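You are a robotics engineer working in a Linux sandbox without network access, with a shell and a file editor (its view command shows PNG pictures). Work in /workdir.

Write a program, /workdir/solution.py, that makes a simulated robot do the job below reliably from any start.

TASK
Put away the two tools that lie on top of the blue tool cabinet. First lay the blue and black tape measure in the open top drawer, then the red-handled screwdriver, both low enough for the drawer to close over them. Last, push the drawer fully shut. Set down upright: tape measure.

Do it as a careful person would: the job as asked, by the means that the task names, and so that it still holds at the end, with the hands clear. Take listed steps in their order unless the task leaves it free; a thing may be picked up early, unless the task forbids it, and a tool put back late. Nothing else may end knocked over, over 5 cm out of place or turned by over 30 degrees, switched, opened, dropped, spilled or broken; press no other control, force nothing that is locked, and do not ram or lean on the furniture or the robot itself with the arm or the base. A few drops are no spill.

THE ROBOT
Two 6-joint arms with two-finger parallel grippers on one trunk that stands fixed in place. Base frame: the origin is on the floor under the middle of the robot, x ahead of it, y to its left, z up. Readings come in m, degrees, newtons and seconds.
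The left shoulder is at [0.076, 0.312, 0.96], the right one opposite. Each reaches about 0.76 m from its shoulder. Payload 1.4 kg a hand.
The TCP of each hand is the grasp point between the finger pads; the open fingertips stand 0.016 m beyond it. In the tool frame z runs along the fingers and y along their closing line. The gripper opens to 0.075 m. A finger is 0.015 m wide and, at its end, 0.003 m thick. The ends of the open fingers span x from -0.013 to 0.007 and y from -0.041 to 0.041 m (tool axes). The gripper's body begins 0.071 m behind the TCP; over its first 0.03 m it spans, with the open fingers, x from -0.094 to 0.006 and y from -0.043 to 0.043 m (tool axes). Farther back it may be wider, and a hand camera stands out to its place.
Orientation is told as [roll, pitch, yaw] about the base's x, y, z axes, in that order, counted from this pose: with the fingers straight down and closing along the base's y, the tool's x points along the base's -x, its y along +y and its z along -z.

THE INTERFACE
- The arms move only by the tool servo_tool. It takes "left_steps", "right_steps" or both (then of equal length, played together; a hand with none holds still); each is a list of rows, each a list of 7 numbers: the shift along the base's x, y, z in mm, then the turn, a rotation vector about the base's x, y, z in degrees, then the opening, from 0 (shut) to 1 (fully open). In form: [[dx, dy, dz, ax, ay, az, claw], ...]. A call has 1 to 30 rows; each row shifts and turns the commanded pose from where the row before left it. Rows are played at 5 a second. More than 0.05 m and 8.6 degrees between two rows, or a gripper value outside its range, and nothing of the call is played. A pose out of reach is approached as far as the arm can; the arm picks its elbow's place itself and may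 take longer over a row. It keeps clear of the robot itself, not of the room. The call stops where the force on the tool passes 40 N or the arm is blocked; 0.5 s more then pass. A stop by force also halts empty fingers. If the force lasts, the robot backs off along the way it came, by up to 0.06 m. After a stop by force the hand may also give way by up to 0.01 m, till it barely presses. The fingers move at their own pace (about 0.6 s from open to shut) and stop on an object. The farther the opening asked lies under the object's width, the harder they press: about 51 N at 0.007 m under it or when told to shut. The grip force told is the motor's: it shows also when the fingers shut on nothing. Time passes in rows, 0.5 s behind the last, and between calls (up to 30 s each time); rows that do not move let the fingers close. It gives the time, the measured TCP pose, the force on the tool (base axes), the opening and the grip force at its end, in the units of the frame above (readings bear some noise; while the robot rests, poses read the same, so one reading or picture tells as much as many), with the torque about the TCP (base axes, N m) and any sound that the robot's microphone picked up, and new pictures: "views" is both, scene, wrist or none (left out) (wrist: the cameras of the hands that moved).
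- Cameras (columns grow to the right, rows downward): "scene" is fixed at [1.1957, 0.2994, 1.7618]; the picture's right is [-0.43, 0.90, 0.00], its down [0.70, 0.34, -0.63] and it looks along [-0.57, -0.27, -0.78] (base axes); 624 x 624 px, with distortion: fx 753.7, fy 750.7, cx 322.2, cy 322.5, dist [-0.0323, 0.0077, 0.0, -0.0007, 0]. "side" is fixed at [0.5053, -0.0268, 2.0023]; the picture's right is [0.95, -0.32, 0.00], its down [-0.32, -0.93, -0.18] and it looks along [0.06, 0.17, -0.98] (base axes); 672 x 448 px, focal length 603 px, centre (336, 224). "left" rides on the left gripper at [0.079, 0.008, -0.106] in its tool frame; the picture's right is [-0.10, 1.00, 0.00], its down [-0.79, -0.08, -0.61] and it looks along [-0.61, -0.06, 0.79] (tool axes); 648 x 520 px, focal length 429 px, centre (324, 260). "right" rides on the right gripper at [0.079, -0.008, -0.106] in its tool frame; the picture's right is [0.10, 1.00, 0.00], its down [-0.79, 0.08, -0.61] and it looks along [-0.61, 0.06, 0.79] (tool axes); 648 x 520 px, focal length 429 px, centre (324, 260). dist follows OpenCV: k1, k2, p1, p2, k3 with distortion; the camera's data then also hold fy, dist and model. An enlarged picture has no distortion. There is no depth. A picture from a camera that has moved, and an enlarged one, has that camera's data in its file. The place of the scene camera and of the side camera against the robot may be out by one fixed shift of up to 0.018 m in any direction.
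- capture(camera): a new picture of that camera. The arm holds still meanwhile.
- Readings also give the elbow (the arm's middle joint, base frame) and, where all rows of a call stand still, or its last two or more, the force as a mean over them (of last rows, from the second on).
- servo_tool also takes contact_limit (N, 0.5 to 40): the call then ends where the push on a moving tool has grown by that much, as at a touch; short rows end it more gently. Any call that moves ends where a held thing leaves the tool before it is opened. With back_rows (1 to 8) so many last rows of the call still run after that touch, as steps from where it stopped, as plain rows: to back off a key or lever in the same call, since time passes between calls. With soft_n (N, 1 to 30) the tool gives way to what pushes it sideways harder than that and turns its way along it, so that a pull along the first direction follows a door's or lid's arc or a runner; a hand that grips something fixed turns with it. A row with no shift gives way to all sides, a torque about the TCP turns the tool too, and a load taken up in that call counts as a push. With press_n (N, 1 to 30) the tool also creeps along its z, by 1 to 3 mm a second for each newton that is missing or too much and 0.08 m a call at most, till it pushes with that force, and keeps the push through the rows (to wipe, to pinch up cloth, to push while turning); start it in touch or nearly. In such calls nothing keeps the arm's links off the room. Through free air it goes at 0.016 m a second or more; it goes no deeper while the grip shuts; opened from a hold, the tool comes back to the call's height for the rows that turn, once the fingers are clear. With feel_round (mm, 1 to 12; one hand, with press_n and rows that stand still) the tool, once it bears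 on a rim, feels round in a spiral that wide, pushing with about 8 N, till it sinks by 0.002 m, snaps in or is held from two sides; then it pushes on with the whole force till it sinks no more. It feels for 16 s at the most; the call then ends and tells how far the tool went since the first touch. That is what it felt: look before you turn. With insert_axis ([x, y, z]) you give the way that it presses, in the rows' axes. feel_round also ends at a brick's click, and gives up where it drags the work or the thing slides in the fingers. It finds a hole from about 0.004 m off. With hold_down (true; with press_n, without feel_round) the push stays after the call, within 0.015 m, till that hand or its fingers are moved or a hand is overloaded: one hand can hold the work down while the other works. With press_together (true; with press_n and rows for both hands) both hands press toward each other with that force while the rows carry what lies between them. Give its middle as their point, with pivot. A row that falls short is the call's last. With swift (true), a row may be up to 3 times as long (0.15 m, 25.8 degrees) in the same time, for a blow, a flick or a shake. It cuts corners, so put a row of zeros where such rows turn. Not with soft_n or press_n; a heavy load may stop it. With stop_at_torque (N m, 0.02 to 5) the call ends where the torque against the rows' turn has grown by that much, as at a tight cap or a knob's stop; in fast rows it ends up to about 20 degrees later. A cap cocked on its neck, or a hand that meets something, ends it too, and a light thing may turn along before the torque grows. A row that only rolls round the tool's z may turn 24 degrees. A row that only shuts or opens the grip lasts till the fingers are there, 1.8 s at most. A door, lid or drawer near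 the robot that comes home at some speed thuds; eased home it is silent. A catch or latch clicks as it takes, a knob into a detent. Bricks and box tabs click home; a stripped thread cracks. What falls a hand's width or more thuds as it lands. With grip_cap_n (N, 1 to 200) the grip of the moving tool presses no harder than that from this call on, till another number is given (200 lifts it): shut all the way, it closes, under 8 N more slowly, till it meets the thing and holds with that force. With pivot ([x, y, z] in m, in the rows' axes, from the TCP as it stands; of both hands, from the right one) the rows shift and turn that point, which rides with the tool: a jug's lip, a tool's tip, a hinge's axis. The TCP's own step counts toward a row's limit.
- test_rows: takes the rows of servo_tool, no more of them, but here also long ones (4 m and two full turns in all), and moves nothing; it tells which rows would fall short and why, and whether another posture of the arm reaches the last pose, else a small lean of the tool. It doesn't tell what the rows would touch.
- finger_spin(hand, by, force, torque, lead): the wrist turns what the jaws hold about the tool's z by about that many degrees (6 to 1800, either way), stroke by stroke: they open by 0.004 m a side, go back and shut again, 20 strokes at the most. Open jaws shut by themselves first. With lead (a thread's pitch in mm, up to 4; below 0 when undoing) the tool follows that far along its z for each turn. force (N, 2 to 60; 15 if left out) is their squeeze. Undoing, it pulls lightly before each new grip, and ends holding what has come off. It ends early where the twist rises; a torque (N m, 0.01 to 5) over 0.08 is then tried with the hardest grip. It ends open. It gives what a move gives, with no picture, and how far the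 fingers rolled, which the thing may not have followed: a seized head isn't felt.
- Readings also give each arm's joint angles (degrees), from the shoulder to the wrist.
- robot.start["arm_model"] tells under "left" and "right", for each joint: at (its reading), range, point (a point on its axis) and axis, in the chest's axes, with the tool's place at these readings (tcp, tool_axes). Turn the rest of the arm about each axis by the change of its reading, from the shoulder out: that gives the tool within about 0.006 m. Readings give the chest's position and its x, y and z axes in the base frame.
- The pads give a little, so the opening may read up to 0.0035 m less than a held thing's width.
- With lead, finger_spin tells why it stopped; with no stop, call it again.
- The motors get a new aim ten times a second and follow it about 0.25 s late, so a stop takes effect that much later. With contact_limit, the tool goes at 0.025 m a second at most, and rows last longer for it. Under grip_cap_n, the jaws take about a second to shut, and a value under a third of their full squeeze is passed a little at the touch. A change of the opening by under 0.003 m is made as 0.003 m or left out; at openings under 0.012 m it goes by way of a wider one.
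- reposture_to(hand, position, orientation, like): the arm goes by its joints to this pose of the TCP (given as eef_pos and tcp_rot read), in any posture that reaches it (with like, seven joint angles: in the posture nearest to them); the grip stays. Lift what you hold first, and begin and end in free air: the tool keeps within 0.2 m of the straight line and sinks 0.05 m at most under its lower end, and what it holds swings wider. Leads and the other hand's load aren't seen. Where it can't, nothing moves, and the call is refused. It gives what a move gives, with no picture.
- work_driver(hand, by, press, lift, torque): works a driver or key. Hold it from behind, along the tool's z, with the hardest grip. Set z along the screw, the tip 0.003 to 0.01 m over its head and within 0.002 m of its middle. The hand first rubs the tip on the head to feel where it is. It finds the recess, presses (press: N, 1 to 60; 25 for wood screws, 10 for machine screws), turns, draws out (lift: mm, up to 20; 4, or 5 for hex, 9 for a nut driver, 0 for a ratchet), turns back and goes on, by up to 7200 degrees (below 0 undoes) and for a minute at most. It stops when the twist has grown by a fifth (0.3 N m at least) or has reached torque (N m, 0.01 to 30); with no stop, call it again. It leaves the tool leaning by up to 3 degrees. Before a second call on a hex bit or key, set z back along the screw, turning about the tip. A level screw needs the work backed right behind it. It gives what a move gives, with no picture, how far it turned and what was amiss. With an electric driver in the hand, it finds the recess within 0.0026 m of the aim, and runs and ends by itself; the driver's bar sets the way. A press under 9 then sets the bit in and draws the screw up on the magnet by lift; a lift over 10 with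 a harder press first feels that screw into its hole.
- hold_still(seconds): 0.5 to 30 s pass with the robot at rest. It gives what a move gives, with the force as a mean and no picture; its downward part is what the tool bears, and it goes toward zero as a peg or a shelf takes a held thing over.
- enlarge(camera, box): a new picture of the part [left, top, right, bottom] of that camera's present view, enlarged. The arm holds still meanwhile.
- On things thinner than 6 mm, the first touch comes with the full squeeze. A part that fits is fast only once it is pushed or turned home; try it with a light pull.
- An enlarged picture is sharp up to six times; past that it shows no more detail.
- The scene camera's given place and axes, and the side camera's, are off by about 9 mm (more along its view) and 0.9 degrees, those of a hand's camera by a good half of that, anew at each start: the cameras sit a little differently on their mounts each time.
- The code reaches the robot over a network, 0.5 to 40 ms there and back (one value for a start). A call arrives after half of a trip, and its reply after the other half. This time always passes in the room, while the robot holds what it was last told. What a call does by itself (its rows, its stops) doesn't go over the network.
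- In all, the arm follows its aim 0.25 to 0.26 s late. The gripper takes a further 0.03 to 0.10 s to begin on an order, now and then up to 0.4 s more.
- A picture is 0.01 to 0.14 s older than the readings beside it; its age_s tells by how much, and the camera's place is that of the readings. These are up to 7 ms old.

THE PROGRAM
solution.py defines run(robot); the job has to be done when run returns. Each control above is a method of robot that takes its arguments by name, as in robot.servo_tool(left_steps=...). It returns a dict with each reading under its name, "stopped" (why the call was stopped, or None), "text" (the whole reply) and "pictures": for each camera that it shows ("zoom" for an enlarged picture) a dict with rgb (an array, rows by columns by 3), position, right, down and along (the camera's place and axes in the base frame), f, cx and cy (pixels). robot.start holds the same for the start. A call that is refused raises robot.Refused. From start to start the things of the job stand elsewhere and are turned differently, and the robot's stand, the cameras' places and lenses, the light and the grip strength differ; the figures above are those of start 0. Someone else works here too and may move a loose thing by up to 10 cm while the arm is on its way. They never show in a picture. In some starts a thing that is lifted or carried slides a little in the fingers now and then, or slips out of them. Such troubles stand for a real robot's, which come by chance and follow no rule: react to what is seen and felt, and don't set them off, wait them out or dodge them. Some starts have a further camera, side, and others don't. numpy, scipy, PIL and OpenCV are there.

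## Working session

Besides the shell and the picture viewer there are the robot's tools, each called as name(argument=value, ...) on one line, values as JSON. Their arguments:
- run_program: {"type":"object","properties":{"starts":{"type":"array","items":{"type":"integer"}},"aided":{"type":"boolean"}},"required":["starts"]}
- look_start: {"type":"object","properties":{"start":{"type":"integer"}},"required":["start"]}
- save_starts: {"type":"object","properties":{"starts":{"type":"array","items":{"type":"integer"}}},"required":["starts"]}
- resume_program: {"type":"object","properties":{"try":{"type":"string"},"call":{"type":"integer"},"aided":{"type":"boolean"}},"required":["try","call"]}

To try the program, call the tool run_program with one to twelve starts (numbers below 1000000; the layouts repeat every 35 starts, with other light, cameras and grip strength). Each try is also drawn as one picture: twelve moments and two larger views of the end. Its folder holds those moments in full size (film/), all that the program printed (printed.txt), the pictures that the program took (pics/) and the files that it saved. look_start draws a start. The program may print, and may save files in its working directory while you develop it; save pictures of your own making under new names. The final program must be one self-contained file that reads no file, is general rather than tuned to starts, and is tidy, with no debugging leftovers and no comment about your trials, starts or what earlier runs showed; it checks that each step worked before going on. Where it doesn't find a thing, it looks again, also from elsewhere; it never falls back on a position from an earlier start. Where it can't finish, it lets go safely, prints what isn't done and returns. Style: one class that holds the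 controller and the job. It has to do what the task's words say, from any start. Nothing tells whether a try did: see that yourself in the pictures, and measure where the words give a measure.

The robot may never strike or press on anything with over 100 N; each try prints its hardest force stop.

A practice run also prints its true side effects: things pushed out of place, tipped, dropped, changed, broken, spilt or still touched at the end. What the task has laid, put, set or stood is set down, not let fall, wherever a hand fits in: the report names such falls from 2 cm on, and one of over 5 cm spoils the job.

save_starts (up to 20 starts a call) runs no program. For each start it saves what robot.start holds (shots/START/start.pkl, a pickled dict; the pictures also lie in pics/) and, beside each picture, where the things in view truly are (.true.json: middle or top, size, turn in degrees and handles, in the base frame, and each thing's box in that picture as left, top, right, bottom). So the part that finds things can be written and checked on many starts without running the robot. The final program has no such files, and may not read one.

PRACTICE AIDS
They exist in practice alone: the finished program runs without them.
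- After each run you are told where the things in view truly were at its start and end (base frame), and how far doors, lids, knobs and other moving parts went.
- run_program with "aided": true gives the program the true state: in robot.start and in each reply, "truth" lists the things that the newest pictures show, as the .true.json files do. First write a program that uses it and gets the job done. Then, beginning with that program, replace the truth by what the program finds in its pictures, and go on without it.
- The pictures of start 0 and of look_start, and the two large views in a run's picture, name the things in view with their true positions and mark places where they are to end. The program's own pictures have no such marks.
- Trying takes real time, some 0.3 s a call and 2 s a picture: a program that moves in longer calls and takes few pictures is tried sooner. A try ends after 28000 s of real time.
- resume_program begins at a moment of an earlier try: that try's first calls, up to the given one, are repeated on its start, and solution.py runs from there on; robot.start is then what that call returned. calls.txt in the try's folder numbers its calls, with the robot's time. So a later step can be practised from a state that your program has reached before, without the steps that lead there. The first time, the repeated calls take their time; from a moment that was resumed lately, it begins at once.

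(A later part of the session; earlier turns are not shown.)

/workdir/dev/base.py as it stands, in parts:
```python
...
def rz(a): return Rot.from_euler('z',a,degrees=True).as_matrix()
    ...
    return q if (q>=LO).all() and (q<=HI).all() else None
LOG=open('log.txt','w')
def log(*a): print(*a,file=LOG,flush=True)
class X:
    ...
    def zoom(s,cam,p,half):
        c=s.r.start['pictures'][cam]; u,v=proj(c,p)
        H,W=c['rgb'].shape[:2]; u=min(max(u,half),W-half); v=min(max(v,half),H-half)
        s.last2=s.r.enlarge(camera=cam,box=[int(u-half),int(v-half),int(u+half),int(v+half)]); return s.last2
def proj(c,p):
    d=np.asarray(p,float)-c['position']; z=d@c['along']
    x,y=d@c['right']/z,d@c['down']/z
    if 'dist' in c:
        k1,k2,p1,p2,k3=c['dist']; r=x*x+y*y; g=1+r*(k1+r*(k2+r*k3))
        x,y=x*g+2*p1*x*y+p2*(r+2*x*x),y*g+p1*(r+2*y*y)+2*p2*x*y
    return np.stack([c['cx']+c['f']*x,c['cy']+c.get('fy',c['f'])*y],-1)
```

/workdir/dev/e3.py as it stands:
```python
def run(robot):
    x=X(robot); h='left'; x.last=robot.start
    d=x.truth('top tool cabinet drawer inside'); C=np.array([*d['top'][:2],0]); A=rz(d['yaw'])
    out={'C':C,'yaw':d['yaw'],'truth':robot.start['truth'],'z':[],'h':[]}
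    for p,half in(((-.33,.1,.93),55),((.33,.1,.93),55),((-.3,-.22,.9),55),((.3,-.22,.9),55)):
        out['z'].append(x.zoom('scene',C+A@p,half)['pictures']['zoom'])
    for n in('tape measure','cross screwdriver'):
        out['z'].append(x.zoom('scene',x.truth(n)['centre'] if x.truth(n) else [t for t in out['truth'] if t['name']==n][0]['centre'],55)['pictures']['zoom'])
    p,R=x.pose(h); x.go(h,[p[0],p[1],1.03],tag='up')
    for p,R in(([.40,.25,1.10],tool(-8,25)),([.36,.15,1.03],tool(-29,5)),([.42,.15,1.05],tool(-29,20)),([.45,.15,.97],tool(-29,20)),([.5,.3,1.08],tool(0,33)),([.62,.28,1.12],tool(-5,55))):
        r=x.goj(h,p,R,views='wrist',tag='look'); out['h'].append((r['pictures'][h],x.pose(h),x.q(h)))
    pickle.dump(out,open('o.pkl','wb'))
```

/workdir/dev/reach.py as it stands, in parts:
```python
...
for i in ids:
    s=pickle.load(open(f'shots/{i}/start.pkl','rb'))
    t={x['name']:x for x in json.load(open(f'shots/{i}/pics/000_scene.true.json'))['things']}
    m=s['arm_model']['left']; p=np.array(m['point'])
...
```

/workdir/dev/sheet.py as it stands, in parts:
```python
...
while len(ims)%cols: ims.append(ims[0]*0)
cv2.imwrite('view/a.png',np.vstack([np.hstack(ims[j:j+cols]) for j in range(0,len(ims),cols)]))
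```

```bash
cd /workdir; d=$(ls -d runs/* | tail -1); sed "s/'//g" $d/log.txt | cut -c1-170 | tail -n +5; ls $d/pics | grep png | tr '\n' ' '
```

```text
 fine l t 7.2 cmd [0.465 0.127 0.891] err [ 2.2 -0.3  4.4] [ 0.  -0.6  0.4] F [0.6, -0.1, 2.1] gap 0.0559 0.1 q [ 22.  14. 119.   3.  85.  -5.] 
touch l t 10.3 cmd [0.465 0.127 0.831] err [ 5.8 -1.  33.4] [-0.7 -2.   0.4] F [-0.2, -0.4, 0.7] gap 0.0559 0.0 q [ 22.  18. 123.  -7.  85.  -5.] [stopped in row 13 (left
tip z [0.47994416 0.12068252 0.85238946]
shut l t 12.0 cmd [0.471 0.126 0.865] err [-0.4  0.3 -0.3] [ 0.2  0.1 -0. ] F [1.5, -0.2, 0.2] gap 0.0325 53.3 q [ 22.  18. 123.  -7.  85.  -5.] 
     ruler ([0.59, 0.059, 0.854], yaw, -28.0, tilt, 1, [0.852, 0.855])
in hand [-0.08646871 -0.00108332  0.10671503]
lift l t 14.0 cmd [0.471 0.126 0.895] err [-3.8  1.1 -8.3] [ 0.5  1.2 -0.1] F [-0.5, -0.2, -2.5] gap 0.0325 53.6 q [ 22.  14. 120.   0.  85.  -5.] 
lift l t 16.7 cmd [0.471 0.126 1.115] err [-1.2  2.7 -4.8] [0.4 0.8 0. ] F [-7.5, 2.1, -6.7] gap 0.0325 52.7 q [21. 10. 73. 51. 85. -5.] 
    pred [0.589 0.062 1.098] yaw -27.9 incl 0.7 tiltn 0.7
     ruler ([0.589, 0.06, 1.09], yaw, -28.0, tilt, 4, [1.078, 1.102])
     tape measure ([0.798, 0.334, 0.993], yaw, -39.0, tilt, 1, [0.96, 1.027])
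     cross screwdriver ([0.899, 0.205, 0.975], yaw, 7.0, tilt, 0, [0.96, 0.991])
over l t 21.7 cmd [0.712 0.489 1.133] err [-6.2 -1.5 -2.4] [-0.3  1.   0.8] F [-10.7, -4.0, -3.8] gap 0.0325 53.1 q [-18.  44.  44.  23.  66. -88.] 
    pred [0.801 0.391 1.109] yaw -49.3 incl 6.5 tiltn 69.2
     ruler ([0.809, 0.401, 1.11], yaw, -45.0, tilt, 69, [1.076, 1.144])
     tape measure ([0.798, 0.334, 0.993], yaw, -39.0, tilt, 1, [0.96, 1.027])
     cross screwdriver ([0.899, 0.205, 0.975], yaw, 7.0, tilt, 0, [0.96, 0.991])
down l t 23.7 cmd [0.712 0.489 1.038] err [-0.8  0.1 -4. ] [-0.4  1.   0.7] F [4.5, 2.1, 1.2] gap 0.0325 52.8 q [-18.  43.  68.   1.  66. -88.] 
    pred [0.806 0.392 1.012] yaw -49.4 incl 6.4 tiltn 69.1
     ruler ([0.815, 0.403, 1.016], yaw, -44.0, tilt, 68, [0.984, 1.047])
     tape measure ([0.798, 0.334, 0.993], yaw, -39.0, tilt, 1, [0.96, 1.027])
     cross screwdriver ([0.899, 0.205, 0.975], yaw, 7.0, tilt, 0, [0.96, 0.991])
touch l t 24.9 cmd [0.712 0.489 0.993] err [-1.6  0.3 36.1] [-0.3  1.   0.7] F [2.9, 0.4, 1.5] gap 0.0325 53.3 q [-18.  43.  69.  -0.  66. -89.] [stopped in row 3 (left h
    pred [0.805 0.393 1.007] yaw -49.4 incl 6.5 tiltn 69.2
     ruler ([0.814, 0.403, 1.01], yaw, -44.0, tilt, 68, [0.979, 1.042])
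     tape measure ([0.798, 0.334, 0.993], yaw, -39.0, tilt, 1, [0.96, 1.027])
     cross screwdriver ([0.899, 0.205, 0.975], yaw, 7.0, tilt, 0, [0.96, 0.991])
pull l t 27.3 cmd [0.67  0.478 1.03 ] err [ 2.  -1.4 -9.7] [-0.2  0.7 -0.3] F [10.8, 3.2, -0.3] gap 0.0325 53.0 q [-18.  34.  85.  -7.  66. -89.] 
    pred [0.766 0.379 0.998] yaw -49.8 incl 6.8 tiltn 68.6
     ruler ([0.776, 0.388, 1.001], yaw, -45.0, tilt, 68, [0.968, 1.033])
     tape measure ([0.796, 0.333, 0.993], yaw, -43.0, tilt, 1, [0.96, 1.027])
     cross screwdriver ([0.899, 0.205, 0.975], yaw, 7.0, tilt, 0, [0.96, 0.991])
pull l t 29.6 cmd [0.63  0.466 1.031] err [ 2.3  0.  -8.4] [-0.1  0.5  0.1] F [5.0, 1.7, 0.1] gap 0.0325 53.0 q [-19.  25.  98. -12.  66. -89.] 
    pred [0.727 0.369 1.   ] yaw -49.3 incl 6.7 tiltn 68.8
     ruler ([0.737, 0.379, 1.004], yaw, -44.0, tilt, 68, [0.972, 1.036])
     tape measure ([0.768, 0.316, 0.993], yaw, -44.0, tilt, 1, [0.96, 1.027])
     cross screwdriver ([0.899, 0.205, 0.975], yaw, 7.0, tilt, 0, [0.96, 0.991])
pull l t 32.0 cmd [0.59  0.454 1.032] err [ 3.6  2.1 -5.8] [-0.1  0.4  0.4] F [7.0, 1.4, -0.2] gap 0.0325 53.1 q [-19.  17. 109. -14.  66. -89.] 
    pred [0.689 0.359 1.004] yaw -49.0 incl 6.7 tiltn 68.9
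     ruler ([0.699, 0.371, 1.008], yaw, -43.0, tilt, 68, [0.976, 1.04])
     tape measure ([0.741, 0.299, 0.993], yaw, -44.0, tilt, 1, [0.96, 1.027])
     cross screwdriver ([0.899, 0.205, 0.975], yaw, 7.0, tilt, 0, [0.96, 0.991])
000_left.png 000_right.png 000_scene.png 000_side.png 010_scene.png 011_left.png 011_scene.png 012_scene.png 013_left.png 013_scene.png 014_left.png 014_scene.png 015_left.png 015_scene.png 016_left.png 016_scene.png 
```

```bash
cd /workdir
cat > dev/t.py <<'E'
exec(open('dev/base.py').read().replace("open('log.txt','w')","None"))
import json
def load(i):
    s=pickle.load(open(f'shots/{i}/start.pkl','rb')); t={x['name']:x for x in json.load(open(f'shots/{i}/pics/000_scene.true.json'))['things']}
    return s,t
outs=[]
for z in(.97,.93):
  acc=[]
  for i in range(20):
    s,t=load(i); d=t['top tool cabinet drawer inside']
    a,b=np.meshgrid(np.arange(-400,400)*1e-3,np.arange(620,-300,-1)*1e-3)
    P=np.stack([a,b,a*0+z],-1)@rz(d['yaw']).T+[*d['top'][:2],0]
    c=s['pictures']['side']; uv=proj(c,P).astype(np.float32)
    im=cv2.remap(c['rgb'].astype(np.float32),uv[...,0],uv[...,1],cv2.INTER_LINEAR,borderValue=(np.nan,)*3); acc.append(im)
  m=np.nan_to_num(np.nanmedian(acc,0))[:,:,::-1].astype(np.uint8).copy()
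  for x in range(-350,400,50): cv2.line(m,(x+400,0),(x+400,10),(0,255,255)); cv2.putText(m,str(x),(x+385,24),0,.4,(0,255,255))
  for y in range(-250,620,50): cv2.line(m,(0,620-y),(10,620-y),(0,255,255)); cv2.putText(m,str(y),(12,624-y),0,.4,(0,255,255))
  outs.append(m)
cv2.imwrite('view/a.png',outs[1])
ims=[]
for i in(0,3,6,12,16,18):
    s,t=load(i); f=s['pictures']['scene']['rgb'].astype(np.float32)
    b=(f[...,2]-f[...,0])/(f[...,2]+f[...,0]+12)
    ims.append(cv2.resize(cv2.applyColorMap(np.clip((b+.1)*350,0,255).astype(np.uint8),cv2.COLORMAP_TURBO),(420,420),interpolation=cv2.INTER_AREA))
cv2.imwrite('view/b.png',np.vstack([np.hstack(ims[:3]),np.hstack(ims[3:])]))
E
python3 dev/t.py 2>/dev/null
```

```text
(no output)
```

View /workdir/view/a.png

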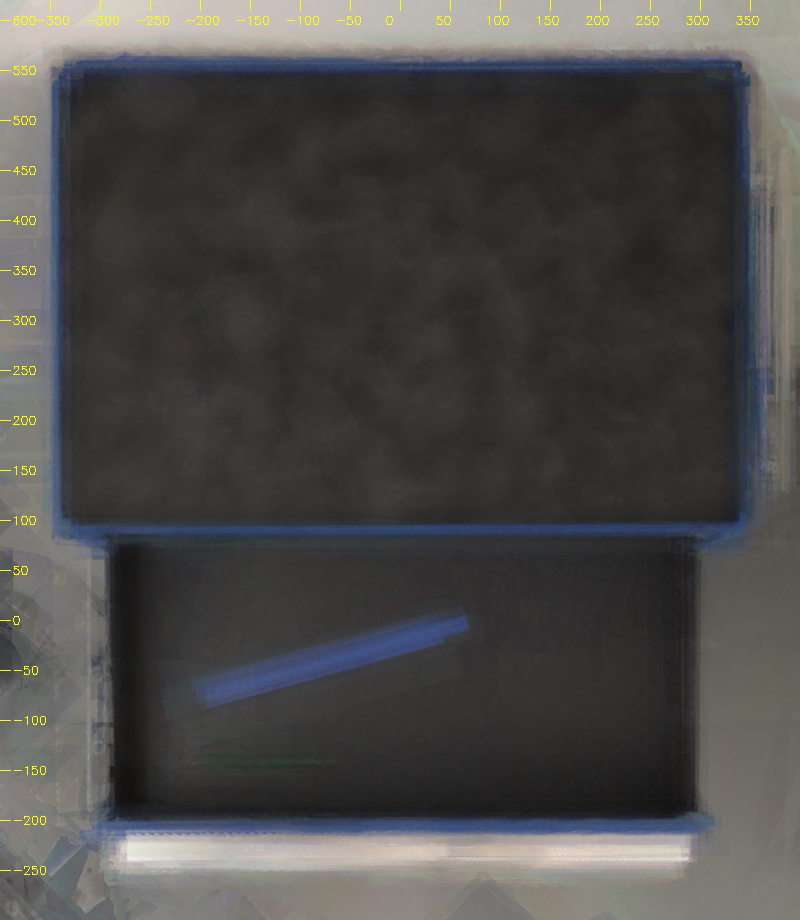

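View /workdir/view/b.png

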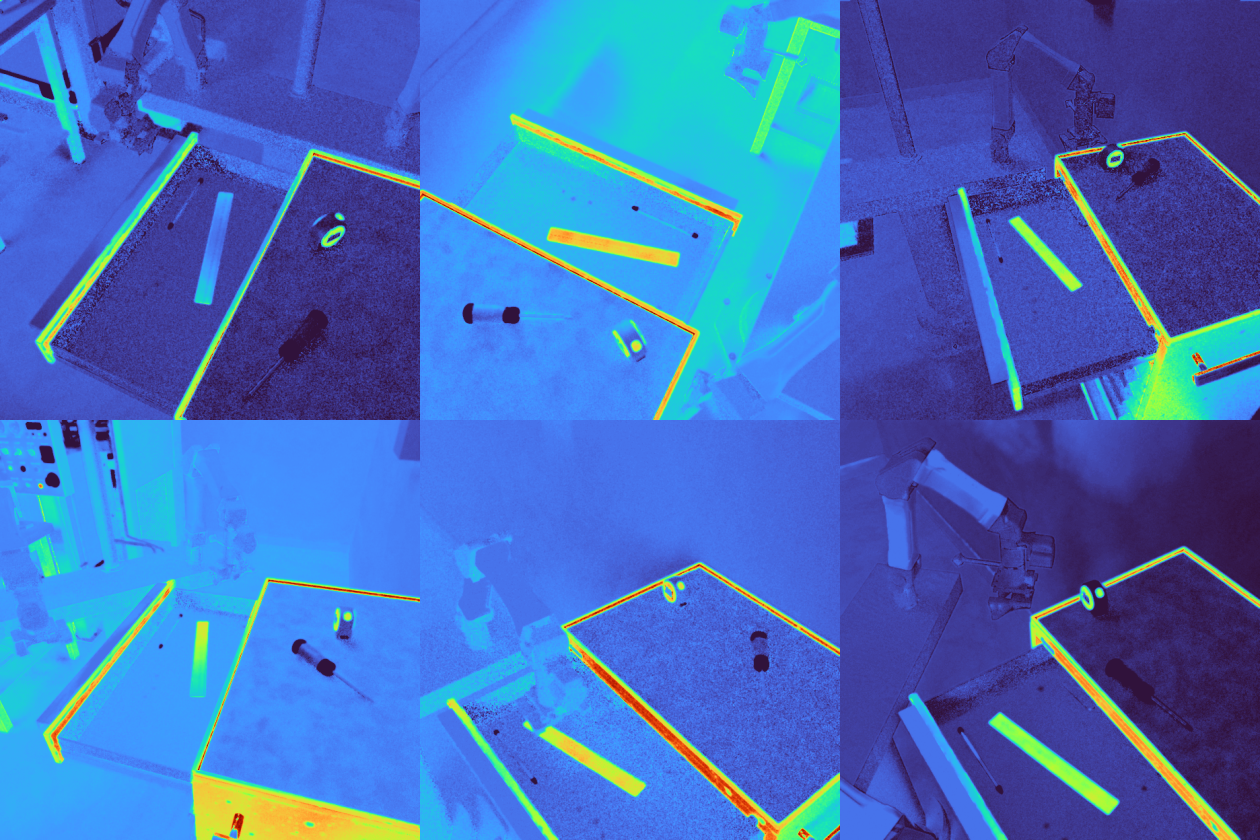

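```bash
cd /workdir; cat > dev/fitdims.py <<'E'
exec(open('dev/base.py').read().replace("open('log.txt','w')","None"))
import json,sys
from scipy.optimize import least_squares
from scipy.sparse import lil_matrix
def load(i):
    s=pickle.load(open(f'shots/{i}/start.pkl','rb')); t={x['name']:x for x in json.load(open(f'shots/{i}/pics/000_scene.true.json'))['things']}
    return s,t
D0=dict(a=.335,y0=.088,y1=.548,t=.008,hr=.012,ao=.31,zo=.935,b=.315,f0=-.221,f1=-.203,zf0=.845,zf1=.932,c=.29,h0=-.253,zh=.921,zw=.905)
def boxes(D):
    a,y0,y1,t,hr=[D[k] for k in('a','y0','y1','t','hr')]; T=.96+hr
    B=[((-a,y0,.2),(-D['ao'],y1,.9599),1),((D['ao'],y0,.2),(a,y1,.9599),1),((-a,y0,D['zo']),(a,y1,.9599),1),((-a,y1-.01,.2),(a,y1,.9599),1),
       ((-a,y0,.95),(a,y0+t,T),1),((-a,y1-t,.95),(a,y1,T),1),((-a,y0,.95),(-a+t,y1,T),1),((a-t,y0,.95),(a,y1,T),1),
       ((-a+t,y0+t,.955),(a-t,y1-t,.96),0),
       ((-D['b'],D['f0'],D['zf0']),(D['b'],D['f1'],D['zf1']),1),
       ((-D['c'],D['h0'],D['zh']-.004),(D['c'],D['f0'],D['zh']),0),
       ((-.302,-.203,.848),(.302,.203,.852),0),((-.302,-.203,.848),(-.3,.203,D['zw']),0),((.3,-.203,.848),(.302,.203,D['zw']),0),((-.302,D['f1']-.0001,.848),(.302,D['f1']+.002,D['zw']),0),
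       ((-a,y0-.04,.2),(a,y0+.01,.84),2),((-.32,-.2,.845),(-.302,.2,.89),2),((.302,-.2,.845),(.32,.2,.89),2),((-.3,y0+.002,.84),(.3,y1,D['zo']),0)]
    return np.array([b[0] for b in B]),np.array([b[1] for b in B]),np.array([b[2] for b in B])
def rays(c,uv):
    x=(uv[:,0]-c['cx'])/c['f']; y=(uv[:,1]-c['cy'])/c.get('fy',c['f'])
    if 'dist' in c:
        x,y=cv2.undistortPoints(np.stack([x,y],1)[:,None],np.eye(3),np.array(c['dist'],float))[:,0].T
    return x[:,None]*c['right']+y[:,None]*c['down']+c['along']
def cast(o,d,lo,hi):
    inv=1/np.where(abs(d)<1e-9,1e-9,d)[:,None]; a=(lo-o)*inv; b=(hi-o)*inv
    n=np.minimum(a,b).max(2); f=np.maximum(a,b).min(2); n=np.where((n<f)&(n>0),n,9.); return n.argmin(1),n.min(1)
def edge_defs():
    E=[]
    for bi in(0,1,2,4,5,6,7,8,9,10,14):
        for ax in range(3):
            for i in(0,1):
                for j in(0,1):
                    lo,hi,_=boxes(D0); L=hi[bi,ax]-lo[bi,ax]
                    if L<.03: continue
                    for f in (np.arange(int(L/.012))+.5)/int(L/.012):
                        w=np.zeros(3); w[ax]=f; w[(ax+1)%3]=i; w[(ax+2)%3]=j
                        if (lo[bi]+w*(hi[bi]-lo[bi]))[2]>.85: E.append((bi,ax,*w))
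    return np.array(E)
ED=edge_defs(); BI=ED[:,0].astype(int)
Ar=rz(16); RP=[];RD=[];RO=[]
for s in(-1,1):
    for f in np.linspace(-.145,.145,25): RP.append([f,s*.017,0]); RD.append([1,0,0]); RO.append([0,s,0])
    for f in(-.008,0,.008): RP.append([s*.156,f,0]); RD.append([0,1,0]); RO.append([s,0,0])
RP=np.array(RP)@Ar.T+[-.074,-.043,.854]; RD=np.array(RD)@Ar.T; RO=np.array(RO)@Ar.T
def pts(D):
    lo,hi,_=boxes(D); return np.vstack([lo[BI]+ED[:,2:]*(hi[BI]-lo[BI]),RP])
DIR=np.vstack([np.eye(3)[ED[:,1].astype(int)],RD])
def moved(c,v):
    R=Rot.from_rotvec(v[:3]).as_matrix(); return {**c,'position':c['position']+v[3:],**{k:R@c[k] for k in('right','down','along')}}
def blue(c):
    f=cv2.GaussianBlur(c['rgb'].astype(np.float32),(0,0),.6); return (f[...,2]-f[...,0])/(f[...,2]+f[...,0]+20)
def match(c,bm,D,rad):
    P=pts(D); z=(P-c['position'])@c['along']; uv=proj(c,P); H,W=bm.shape
    idx=np.where((z>.04)&(uv>4).all(1)&(uv<[W-5,H-5]).all(1))[0]; uv=uv[idx]; z=z[idx]
    t=proj(c,P[idx]+DIR[idx]*1e-3)-uv; t/=np.linalg.norm(t,axis=1)[:,None]+1e-12; n=t[:,::-1]*[1,-1]
    lo,hi,lab=boxes(D); L=[];Z=[]
    for s in(-.3,.3):
        k,d=cast(c['position'],rays(c,uv+s*n),lo,hi); L.append(np.where(d<9,lab[k],0)); Z.append(d)
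    ok=(L[0]+L[1]==1)&(np.minimum(abs(Z[0]-z),abs(Z[1]-z))<.006)&(np.minimum(Z[0],Z[1])>z-.006)
    sg=np.where(L[0]==1,1,-1); r=idx>=len(ED)
    o=proj(c,P[idx[r]]+RO[idx[r]-len(ED)]*1e-3)-uv[r]; sg[r]=np.sign((o*n[r]).sum(1)); ok[r]=np.minimum(Z[0],Z[1])[r]>z[r]-.003
    idx,uv,n,t=idx[ok],uv[ok],(n*sg[:,None])[ok],t[ok]
    s=np.arange(-rad-1,rad+1.1,.5); G=(uv[:,None,None]+s[None,:,None,None]*n[:,None,None]+np.array([-2,0,2])[None,None,:,None]*t[:,None,None]).astype(np.float32)
    pr=cv2.remap(bm,G[...,0].reshape(len(uv),-1),G[...,1].reshape(len(uv),-1),cv2.INTER_LINEAR,borderMode=cv2.BORDER_REPLICATE).reshape(len(uv),-1,3).mean(2)
    g=pr[:,:-4]-pr[:,4:]; s=s[2:-2]; pk=np.zeros_like(g,bool); pk[:,1:-1]=(g[:,1:-1]>=g[:,:-2])&(g[:,1:-1]>g[:,2:])
    k=(np.minimum(g,.2)*pk*np.exp(-.5*(s/rad)**2)).argmax(1).clip(1,len(s)-2); i=np.arange(len(k)); a,b,cc=g[i,k-1],g[i,k],g[i,k+1]
    off=s[k]+.25*np.clip((a-cc)/(a-2*b+cc-1e-9),-1,1); good=(b>.06)&pk[i,k]
    return idx[good],(uv+off[:,None]*n)[good],n[good],len(idx)
def register(c,D,rads,sr,sp):
    bm=blue(c); v=np.zeros(6); P=pts(D)
    for rad in rads:
        idx,m,n,tot=match(moved(c,v),bm,D,rad)
        f=lambda v:np.r_[((proj(moved(c,v),P[idx])-m)*n).sum(1),v[:3]/sr,v[3:]/sp]
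        v=least_squares(f,v,loss='cauchy',f_scale=max(.7,rad/5),x_scale=.01).x
    r=f(v)[:-6]; return v,(idx,m,n),(abs(r)<1).sum()/tot,np.median(abs(r))
def toK(c,C,yaw):
    A=rz(-yaw); M=np.array([c['right'],c['down'],c['along']],float); u,_,vt=np.linalg.svd(M); M=u@vt@A.T
    return {**c,'position':A@(c['position']-[C[0],C[1],0]),'right':M[0],'down':M[1],'along':M[2]}
if __name__=='__main__':
    cams=[]
    for i in range(20):
        s,t=load(i); d=t['top tool cabinet drawer inside']
        for k in('scene','side'): cams.append((f'{i}{k}',toK(s['pictures'][k],d['top'],d['yaw']),.012,.015))
    o=pickle.load(open('runs/005_start12/o.pkl','rb'))
    for j,h in enumerate(o['h'][:5]): cams.append((f'h{j}',toK(h[0],o['C'],o['yaw']),.04,.005))
    D=dict(D0); keys=list(D)
    for it in range(2):
        R=[register(c,D,(30,20,12,6,4,3),sr,sp) for _,c,sr,sp in cams]
        use=[j for j,r in enumerate(R) if r[2]>.35]
        def f(x):
            Dn=dict(zip(keys,x[:len(keys)])); P=pts(Dn); out=[(x[:len(keys)]-[D0[k] for k in keys])/.02]
            for q,j in enumerate(use):
                v=x[len(keys)+6*q:][:6]; idx,m,n=R[j][1]; _,c,sr,sp=cams[j]
                out+= [((proj(moved(c,v),P[idx])-m)*n).sum(1),v[:3]/sr,v[3:]/sp]
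            return np.concatenate(out)
        x=np.concatenate([[D[k] for k in keys]]+[R[j][0] for j in use]); S=lil_matrix((len(f(x)),len(x))); S[:,:len(keys)]=1; r0=len(keys)
        for q,j in enumerate(use):
            n=len(R[j][1][0])+6; S[r0:r0+n,len(keys)+6*q:len(keys)+6*q+6]=1; r0+=n
        x=least_squares(f,x,jac_sparsity=S,loss='cauchy',f_scale=.7,x_scale=.005,max_nfev=40).x
        D=dict(zip(keys,x[:len(keys)])); print({k:round(float(v),4) for k,v in D.items()},len(use))
    pickle.dump(D,open('dev/D.pkl','wb'))
    for (n,c,_,_),r in zip(cams,R): print(n,np.degrees(r[0][:3]).round(1),(r[0][3:]*1000).round(0),round(r[2],2),round(r[3],2),end=' | ')
E
time python3 dev/fitdims.py
```

```text
{'a': 0.3366, 'y0': 0.0865, 'y1': 0.5487, 't': 0.0098, 'hr': 0.0088, 'ao': 0.3103, 'zo': 0.932, 'b': 0.3157, 'f0': -0.2186, 'f1': -0.2046, 'zf0': 0.845, 'zf1': 0.9338, 'c': 0.2898, 'h0': -0.2535, 'zh': 0.9212, 'zw': 0.9053} 43
{'a': 0.3378, 'y0': 0.0853, 'y1': 0.5488, 't': 0.0108, 'hr': 0.0072, 'ao': 0.3105, 'zo': 0.9286, 'b': 0.3157, 'f0': -0.2182, 'f1': -0.2051, 'zf0': 0.845, 'zf1': 0.9332, 'c': 0.2898, 'h0': -0.2535, 'zh': 0.9213, 'zw': 0.909} 43
0scene [-2.4  0.3 -0.4] [-3. 43. 16.] 0.61 0.33 | 0side [-1.   2.9  0.9] [50. 13. 34.] 0.55 0.53 | 1scene [-1.2 -1.4 -0.3] [-17. -17.  59.] 0.57 0.82 | 1side [-2.1 -0.  -0.5] [11. 67. 10.] 0.81 0.62 | 2scene [ 0.6 -0.6  1. ] [21. -5. -5.] 0.53 0.47 | 2side [-1.4  0.5  0.2] [-6. 26. 30.] 0.78 0.22 | 3scene [-3.1  1.5 -0.6] [23. 41. -1.] 0.63 0.48 | 3side [2.7 1.1 0.5] [ 16. -49.  -1.] 0.71 0.44 | 4scene [0.4 0.6 1.1] [29.  3. 21.] 0.55 0.52 | 4side [-3.  -0.3 -0.2] [-8. 67. 21.] 0.77 0.5 | 5scene [-1.2  0.4 -0.1] [26.  9. 47.] 0.68 0.31 | 5side [-3.4 -0.2 -0.9] [-2. 61.  2.] 0.7 0.49 | 6scene [ 0.5 -1.   0.7] [-24.   1.  46.]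 0.59 0.74 | 6side [-1.9 -3.  -0.4] [-65.  33.  44.] 0.73 0.49 | 7scene [ 0.1 -0.6 -0.5] [ 5. -8. 43.] 0.64 0.7 | 7side [-2.4  1.6 -0.2] [38. 38. 14.] 0.71 0.43 | 8scene [-1.5  0.6 -0.8] [12. 38. 22.] 0.7 0.46 | 8side [-0.3 -3.1 -0. ] [-44.   9.   5.] 0.57 0.53 | 9scene [-1.1 -0.4 -0.4] [ 14. -14.  49.] 0.58 0.77 | 9side [1.1 0.3 0.5] [  0. -23.  -1.] 0.65 0.2 | 10scene [-0.3  0.1 -0.4] [-2.  3. 31.] 0.78 0.54 | 10side [-0.8  1.  -0.2] [11.  4. 28.] 0.71 0.24 | 11scene [ 0.1  1.1 -0. ] [-8.  7. 49.] 0.68 0.43 | 11side [-2.5  1.  -0.2] [ 3. 66.  8.] 0.71 0.73 | 12scene [-0.4 -2.  -0.1] [-6. 26. 35.] 0.47 0.81 | 12side [-0.5  1.4  0.3] [43.  9. 38.] 0.66 0.49 | 13scene [-0.1 -1.7  0.1] [-33.   4.  49.] 0.54 0.73 | 13side [-2.7 -0.1  0.1] [ 3. 62. 21.] 0.89 0.38 | 14scene [-0.5  1.3 -0.2] [-5. 22. 51.] 0.49 0.6 | 14side [1.  0.5 0.4] [ 21. -12.  -0.] 0.72 0.34 | 15scene [-1.4  1.1 -0.6] [-10.  44.  37.] 0.68 0.57 | 15side [-0.7 -0.2  0.7] [ 2. 25. 29.] 0.88 0.28 | 16scene [ 0.4 -2.1 -0.4] [-26. -13.  56.] 0.58 0.53 | 16side [-0.8 -0.1  0.2] [-6. 28. 37.] 0.68 0.28 | 17scene [-1.9  1.6 -0.2] [ 8. 17. 43.] 0.75 0.43 | 17side [-3.5 -0.6  0.1] [-20.  50.  20.] 0.55 0.59 | 18scene [-1.   0.9  0.1] [14. 17. 43.] 0.68 0.42 | 18side [-1.4  0.2  0.1] [-8. 18. 46.] 0.76 0.3 | 19scene [-0.6 -1.3  0.1] [ 6. 17. 41.] 0.56 0.64 | 19side [-0.2  1.8  0.9] [38. -2. 29.] 0.59 0.55 | h0 [-1.  -2.7  5. ] [  0. -15.   5.] 0.5 0.55 | h1 [ 1.8 -0.6  5. ] [ -1. -23.   1.] 0.26 0.81 | h2 [-0.9 -1.6  5. ] [ -6. -19.   4.] 0.36 0.4 | h3 [ 0.9 -2.9  4.9] [ -6. -23.  -8.] 0.26 0.57 | h4 [-0.9 -3.3  4. ] [ 3. -8. -2.] 0.76 0.31 | 
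real	0m12.731s
user	0m17.614s
sys	0m0.331s
```

```bash
cd /workdir; python3 - <<'E'
s=open('dev/fitdims.py').read()
s=s.replace("a=.335,y0=.088,y1=.548,t=.008,hr=.012","a=.33,y0=.083,y1=.533,t=.008,hr=.010")
s=s.replace("for it in range(2):","for it in range(4):")
s=s.replace("x=least_squares(f,x,jac_sparsity=S,loss='cauchy',f_scale=.7,x_scale=.005,max_nfev=40).x","""from scipy.optimize._numdiff import approx_derivative
        rob=np.asarray(S.sum(1)).ravel()>0; rob[:]=False; r0=len(keys)
        for j in use: n=len(R[j][1][0]); rob[r0:r0+n]=True; r0+=n+6
        for _ in range(12):
            r=f(x); J=approx_derivative(f,x,sparsity=S.tocsr(),method='2-point',abs_step=1e-6); w=np.where(rob,.5/(1+(r/.7)**2),1)
            x=x-np.linalg.solve((J.T@J.multiply(w[:,None])).toarray(),J.T@(w*r))""")
s=s.replace("S[:,:len(keys)]=1; r0","S[:,:len(keys)]=1; r0")
s=s.replace("for (n,c,_,_),r in zip(cams,R): print(n,","print('mean',np.mean([r[0] for r in R[:40]],0).round(4),np.std([r[0] for r in R[:40]],0).round(4),np.round([r[2] for r in R],2),np.round([r[3] for r in R],2))\n    for (n,c,_,_),r in list(zip(cams,R))[40:]: print(n,")
open('dev/fitdims.py','w').write(s)
E
time python3 dev/fitdims.py
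```

```text
{'a': 0.3342, 'y0': 0.077, 'y1': 0.5302, 't': 0.0104, 'hr': 0.007, 'ao': 0.3112, 'zo': 0.9307, 'b': 0.3081, 'f0': -0.2172, 'f1': -0.2019, 'zf0': 0.8381, 'zf1': 0.9251, 'c': 0.2873, 'h0': -0.2582, 'zh': 0.9237, 'zw': 0.9076} 42
{'a': 0.3354, 'y0': 0.0767, 'y1': 0.5309, 't': 0.0107, 'hr': 0.0066, 'ao': 0.3117, 'zo': 0.9295, 'b': 0.309, 'f0': -0.2168, 'f1': -0.2017, 'zf0': 0.8431, 'zf1': 0.9262, 'c': 0.2874, 'h0': -0.2531, 'zh': 0.9264, 'zw': 0.909} 43
{'a': 0.3355, 'y0': 0.0767, 'y1': 0.5311, 't': 0.0107, 'hr': 0.0066, 'ao': 0.3118, 'zo': 0.9292, 'b': 0.3094, 'f0': -0.2168, 'f1': -0.2018, 'zf0': 0.8449, 'zf1': 0.9268, 'c': 0.2876, 'h0': -0.253, 'zh': 0.9269, 'zw': 0.9093} 44
{'a': 0.3356, 'y0': 0.0767, 'y1': 0.5311, 't': 0.0107, 'hr': 0.0066, 'ao': 0.3118, 'zo': 0.9292, 'b': 0.3095, 'f0': -0.2168, 'f1': -0.2018, 'zf0': 0.8449, 'zf1': 0.927, 'c': 0.2877, 'h0': -0.253, 'zh': 0.927, 'zw': 0.9093} 44
mean [-0.0004  0.0017 -0.0009 -0.0016 -0.0018 -0.0009] [0.0071 0.0078 0.0066 0.0099 0.0071 0.0074] [0.86 0.88 0.89 0.9  0.74 0.91 0.9  0.93 0.87 0.85 0.78 0.92 0.81 0.98 0.82 0.97 0.94 0.9  0.84 0.97 0.93 0.94 0.78 0.95 0.81 0.92 0.86 0.95 0.7  0.93 0.83 0.97 0.85 0.86 0.9  0.9  0.76 0.93 0.84
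 0.94 0.63 0.28 0.52 0.38 0.73] [0.15 0.3  0.3  0.26 0.35 0.17 0.18 0.22 0.38 0.19 0.4  0.2  0.28 0.12 0.34 0.17 0.13 0.32 0.33 0.16 0.2  0.22 0.16 0.22 0.19 0.2  0.3  0.24 0.2  0.29 0.22 0.15 0.26 0.19 0.25 0.27 0.37 0.24 0.14
 0.17 0.19 0.43 0.45 0.33 0.28]
h0 [-0.7 -3.1  4.6] [  3. -16.  -7.] 0.63 0.19 | h1 [ 2.3 -2.   5.4] [  1. -25. -14.] 0.28 0.43 | h2 [-0.7 -2.2  4.6] [ -4. -18.  -8.] 0.52 0.45 | h3 [-0.9 -2.2  4.5] [ -3. -16.  -7.] 0.38 0.33 | h4 [-1.  -3.4  3.8] [  4. -15.  -6.] 0.73 0.28 | 
real	0m17.412s
user	0m17.571s
sys	0m0.180s
```

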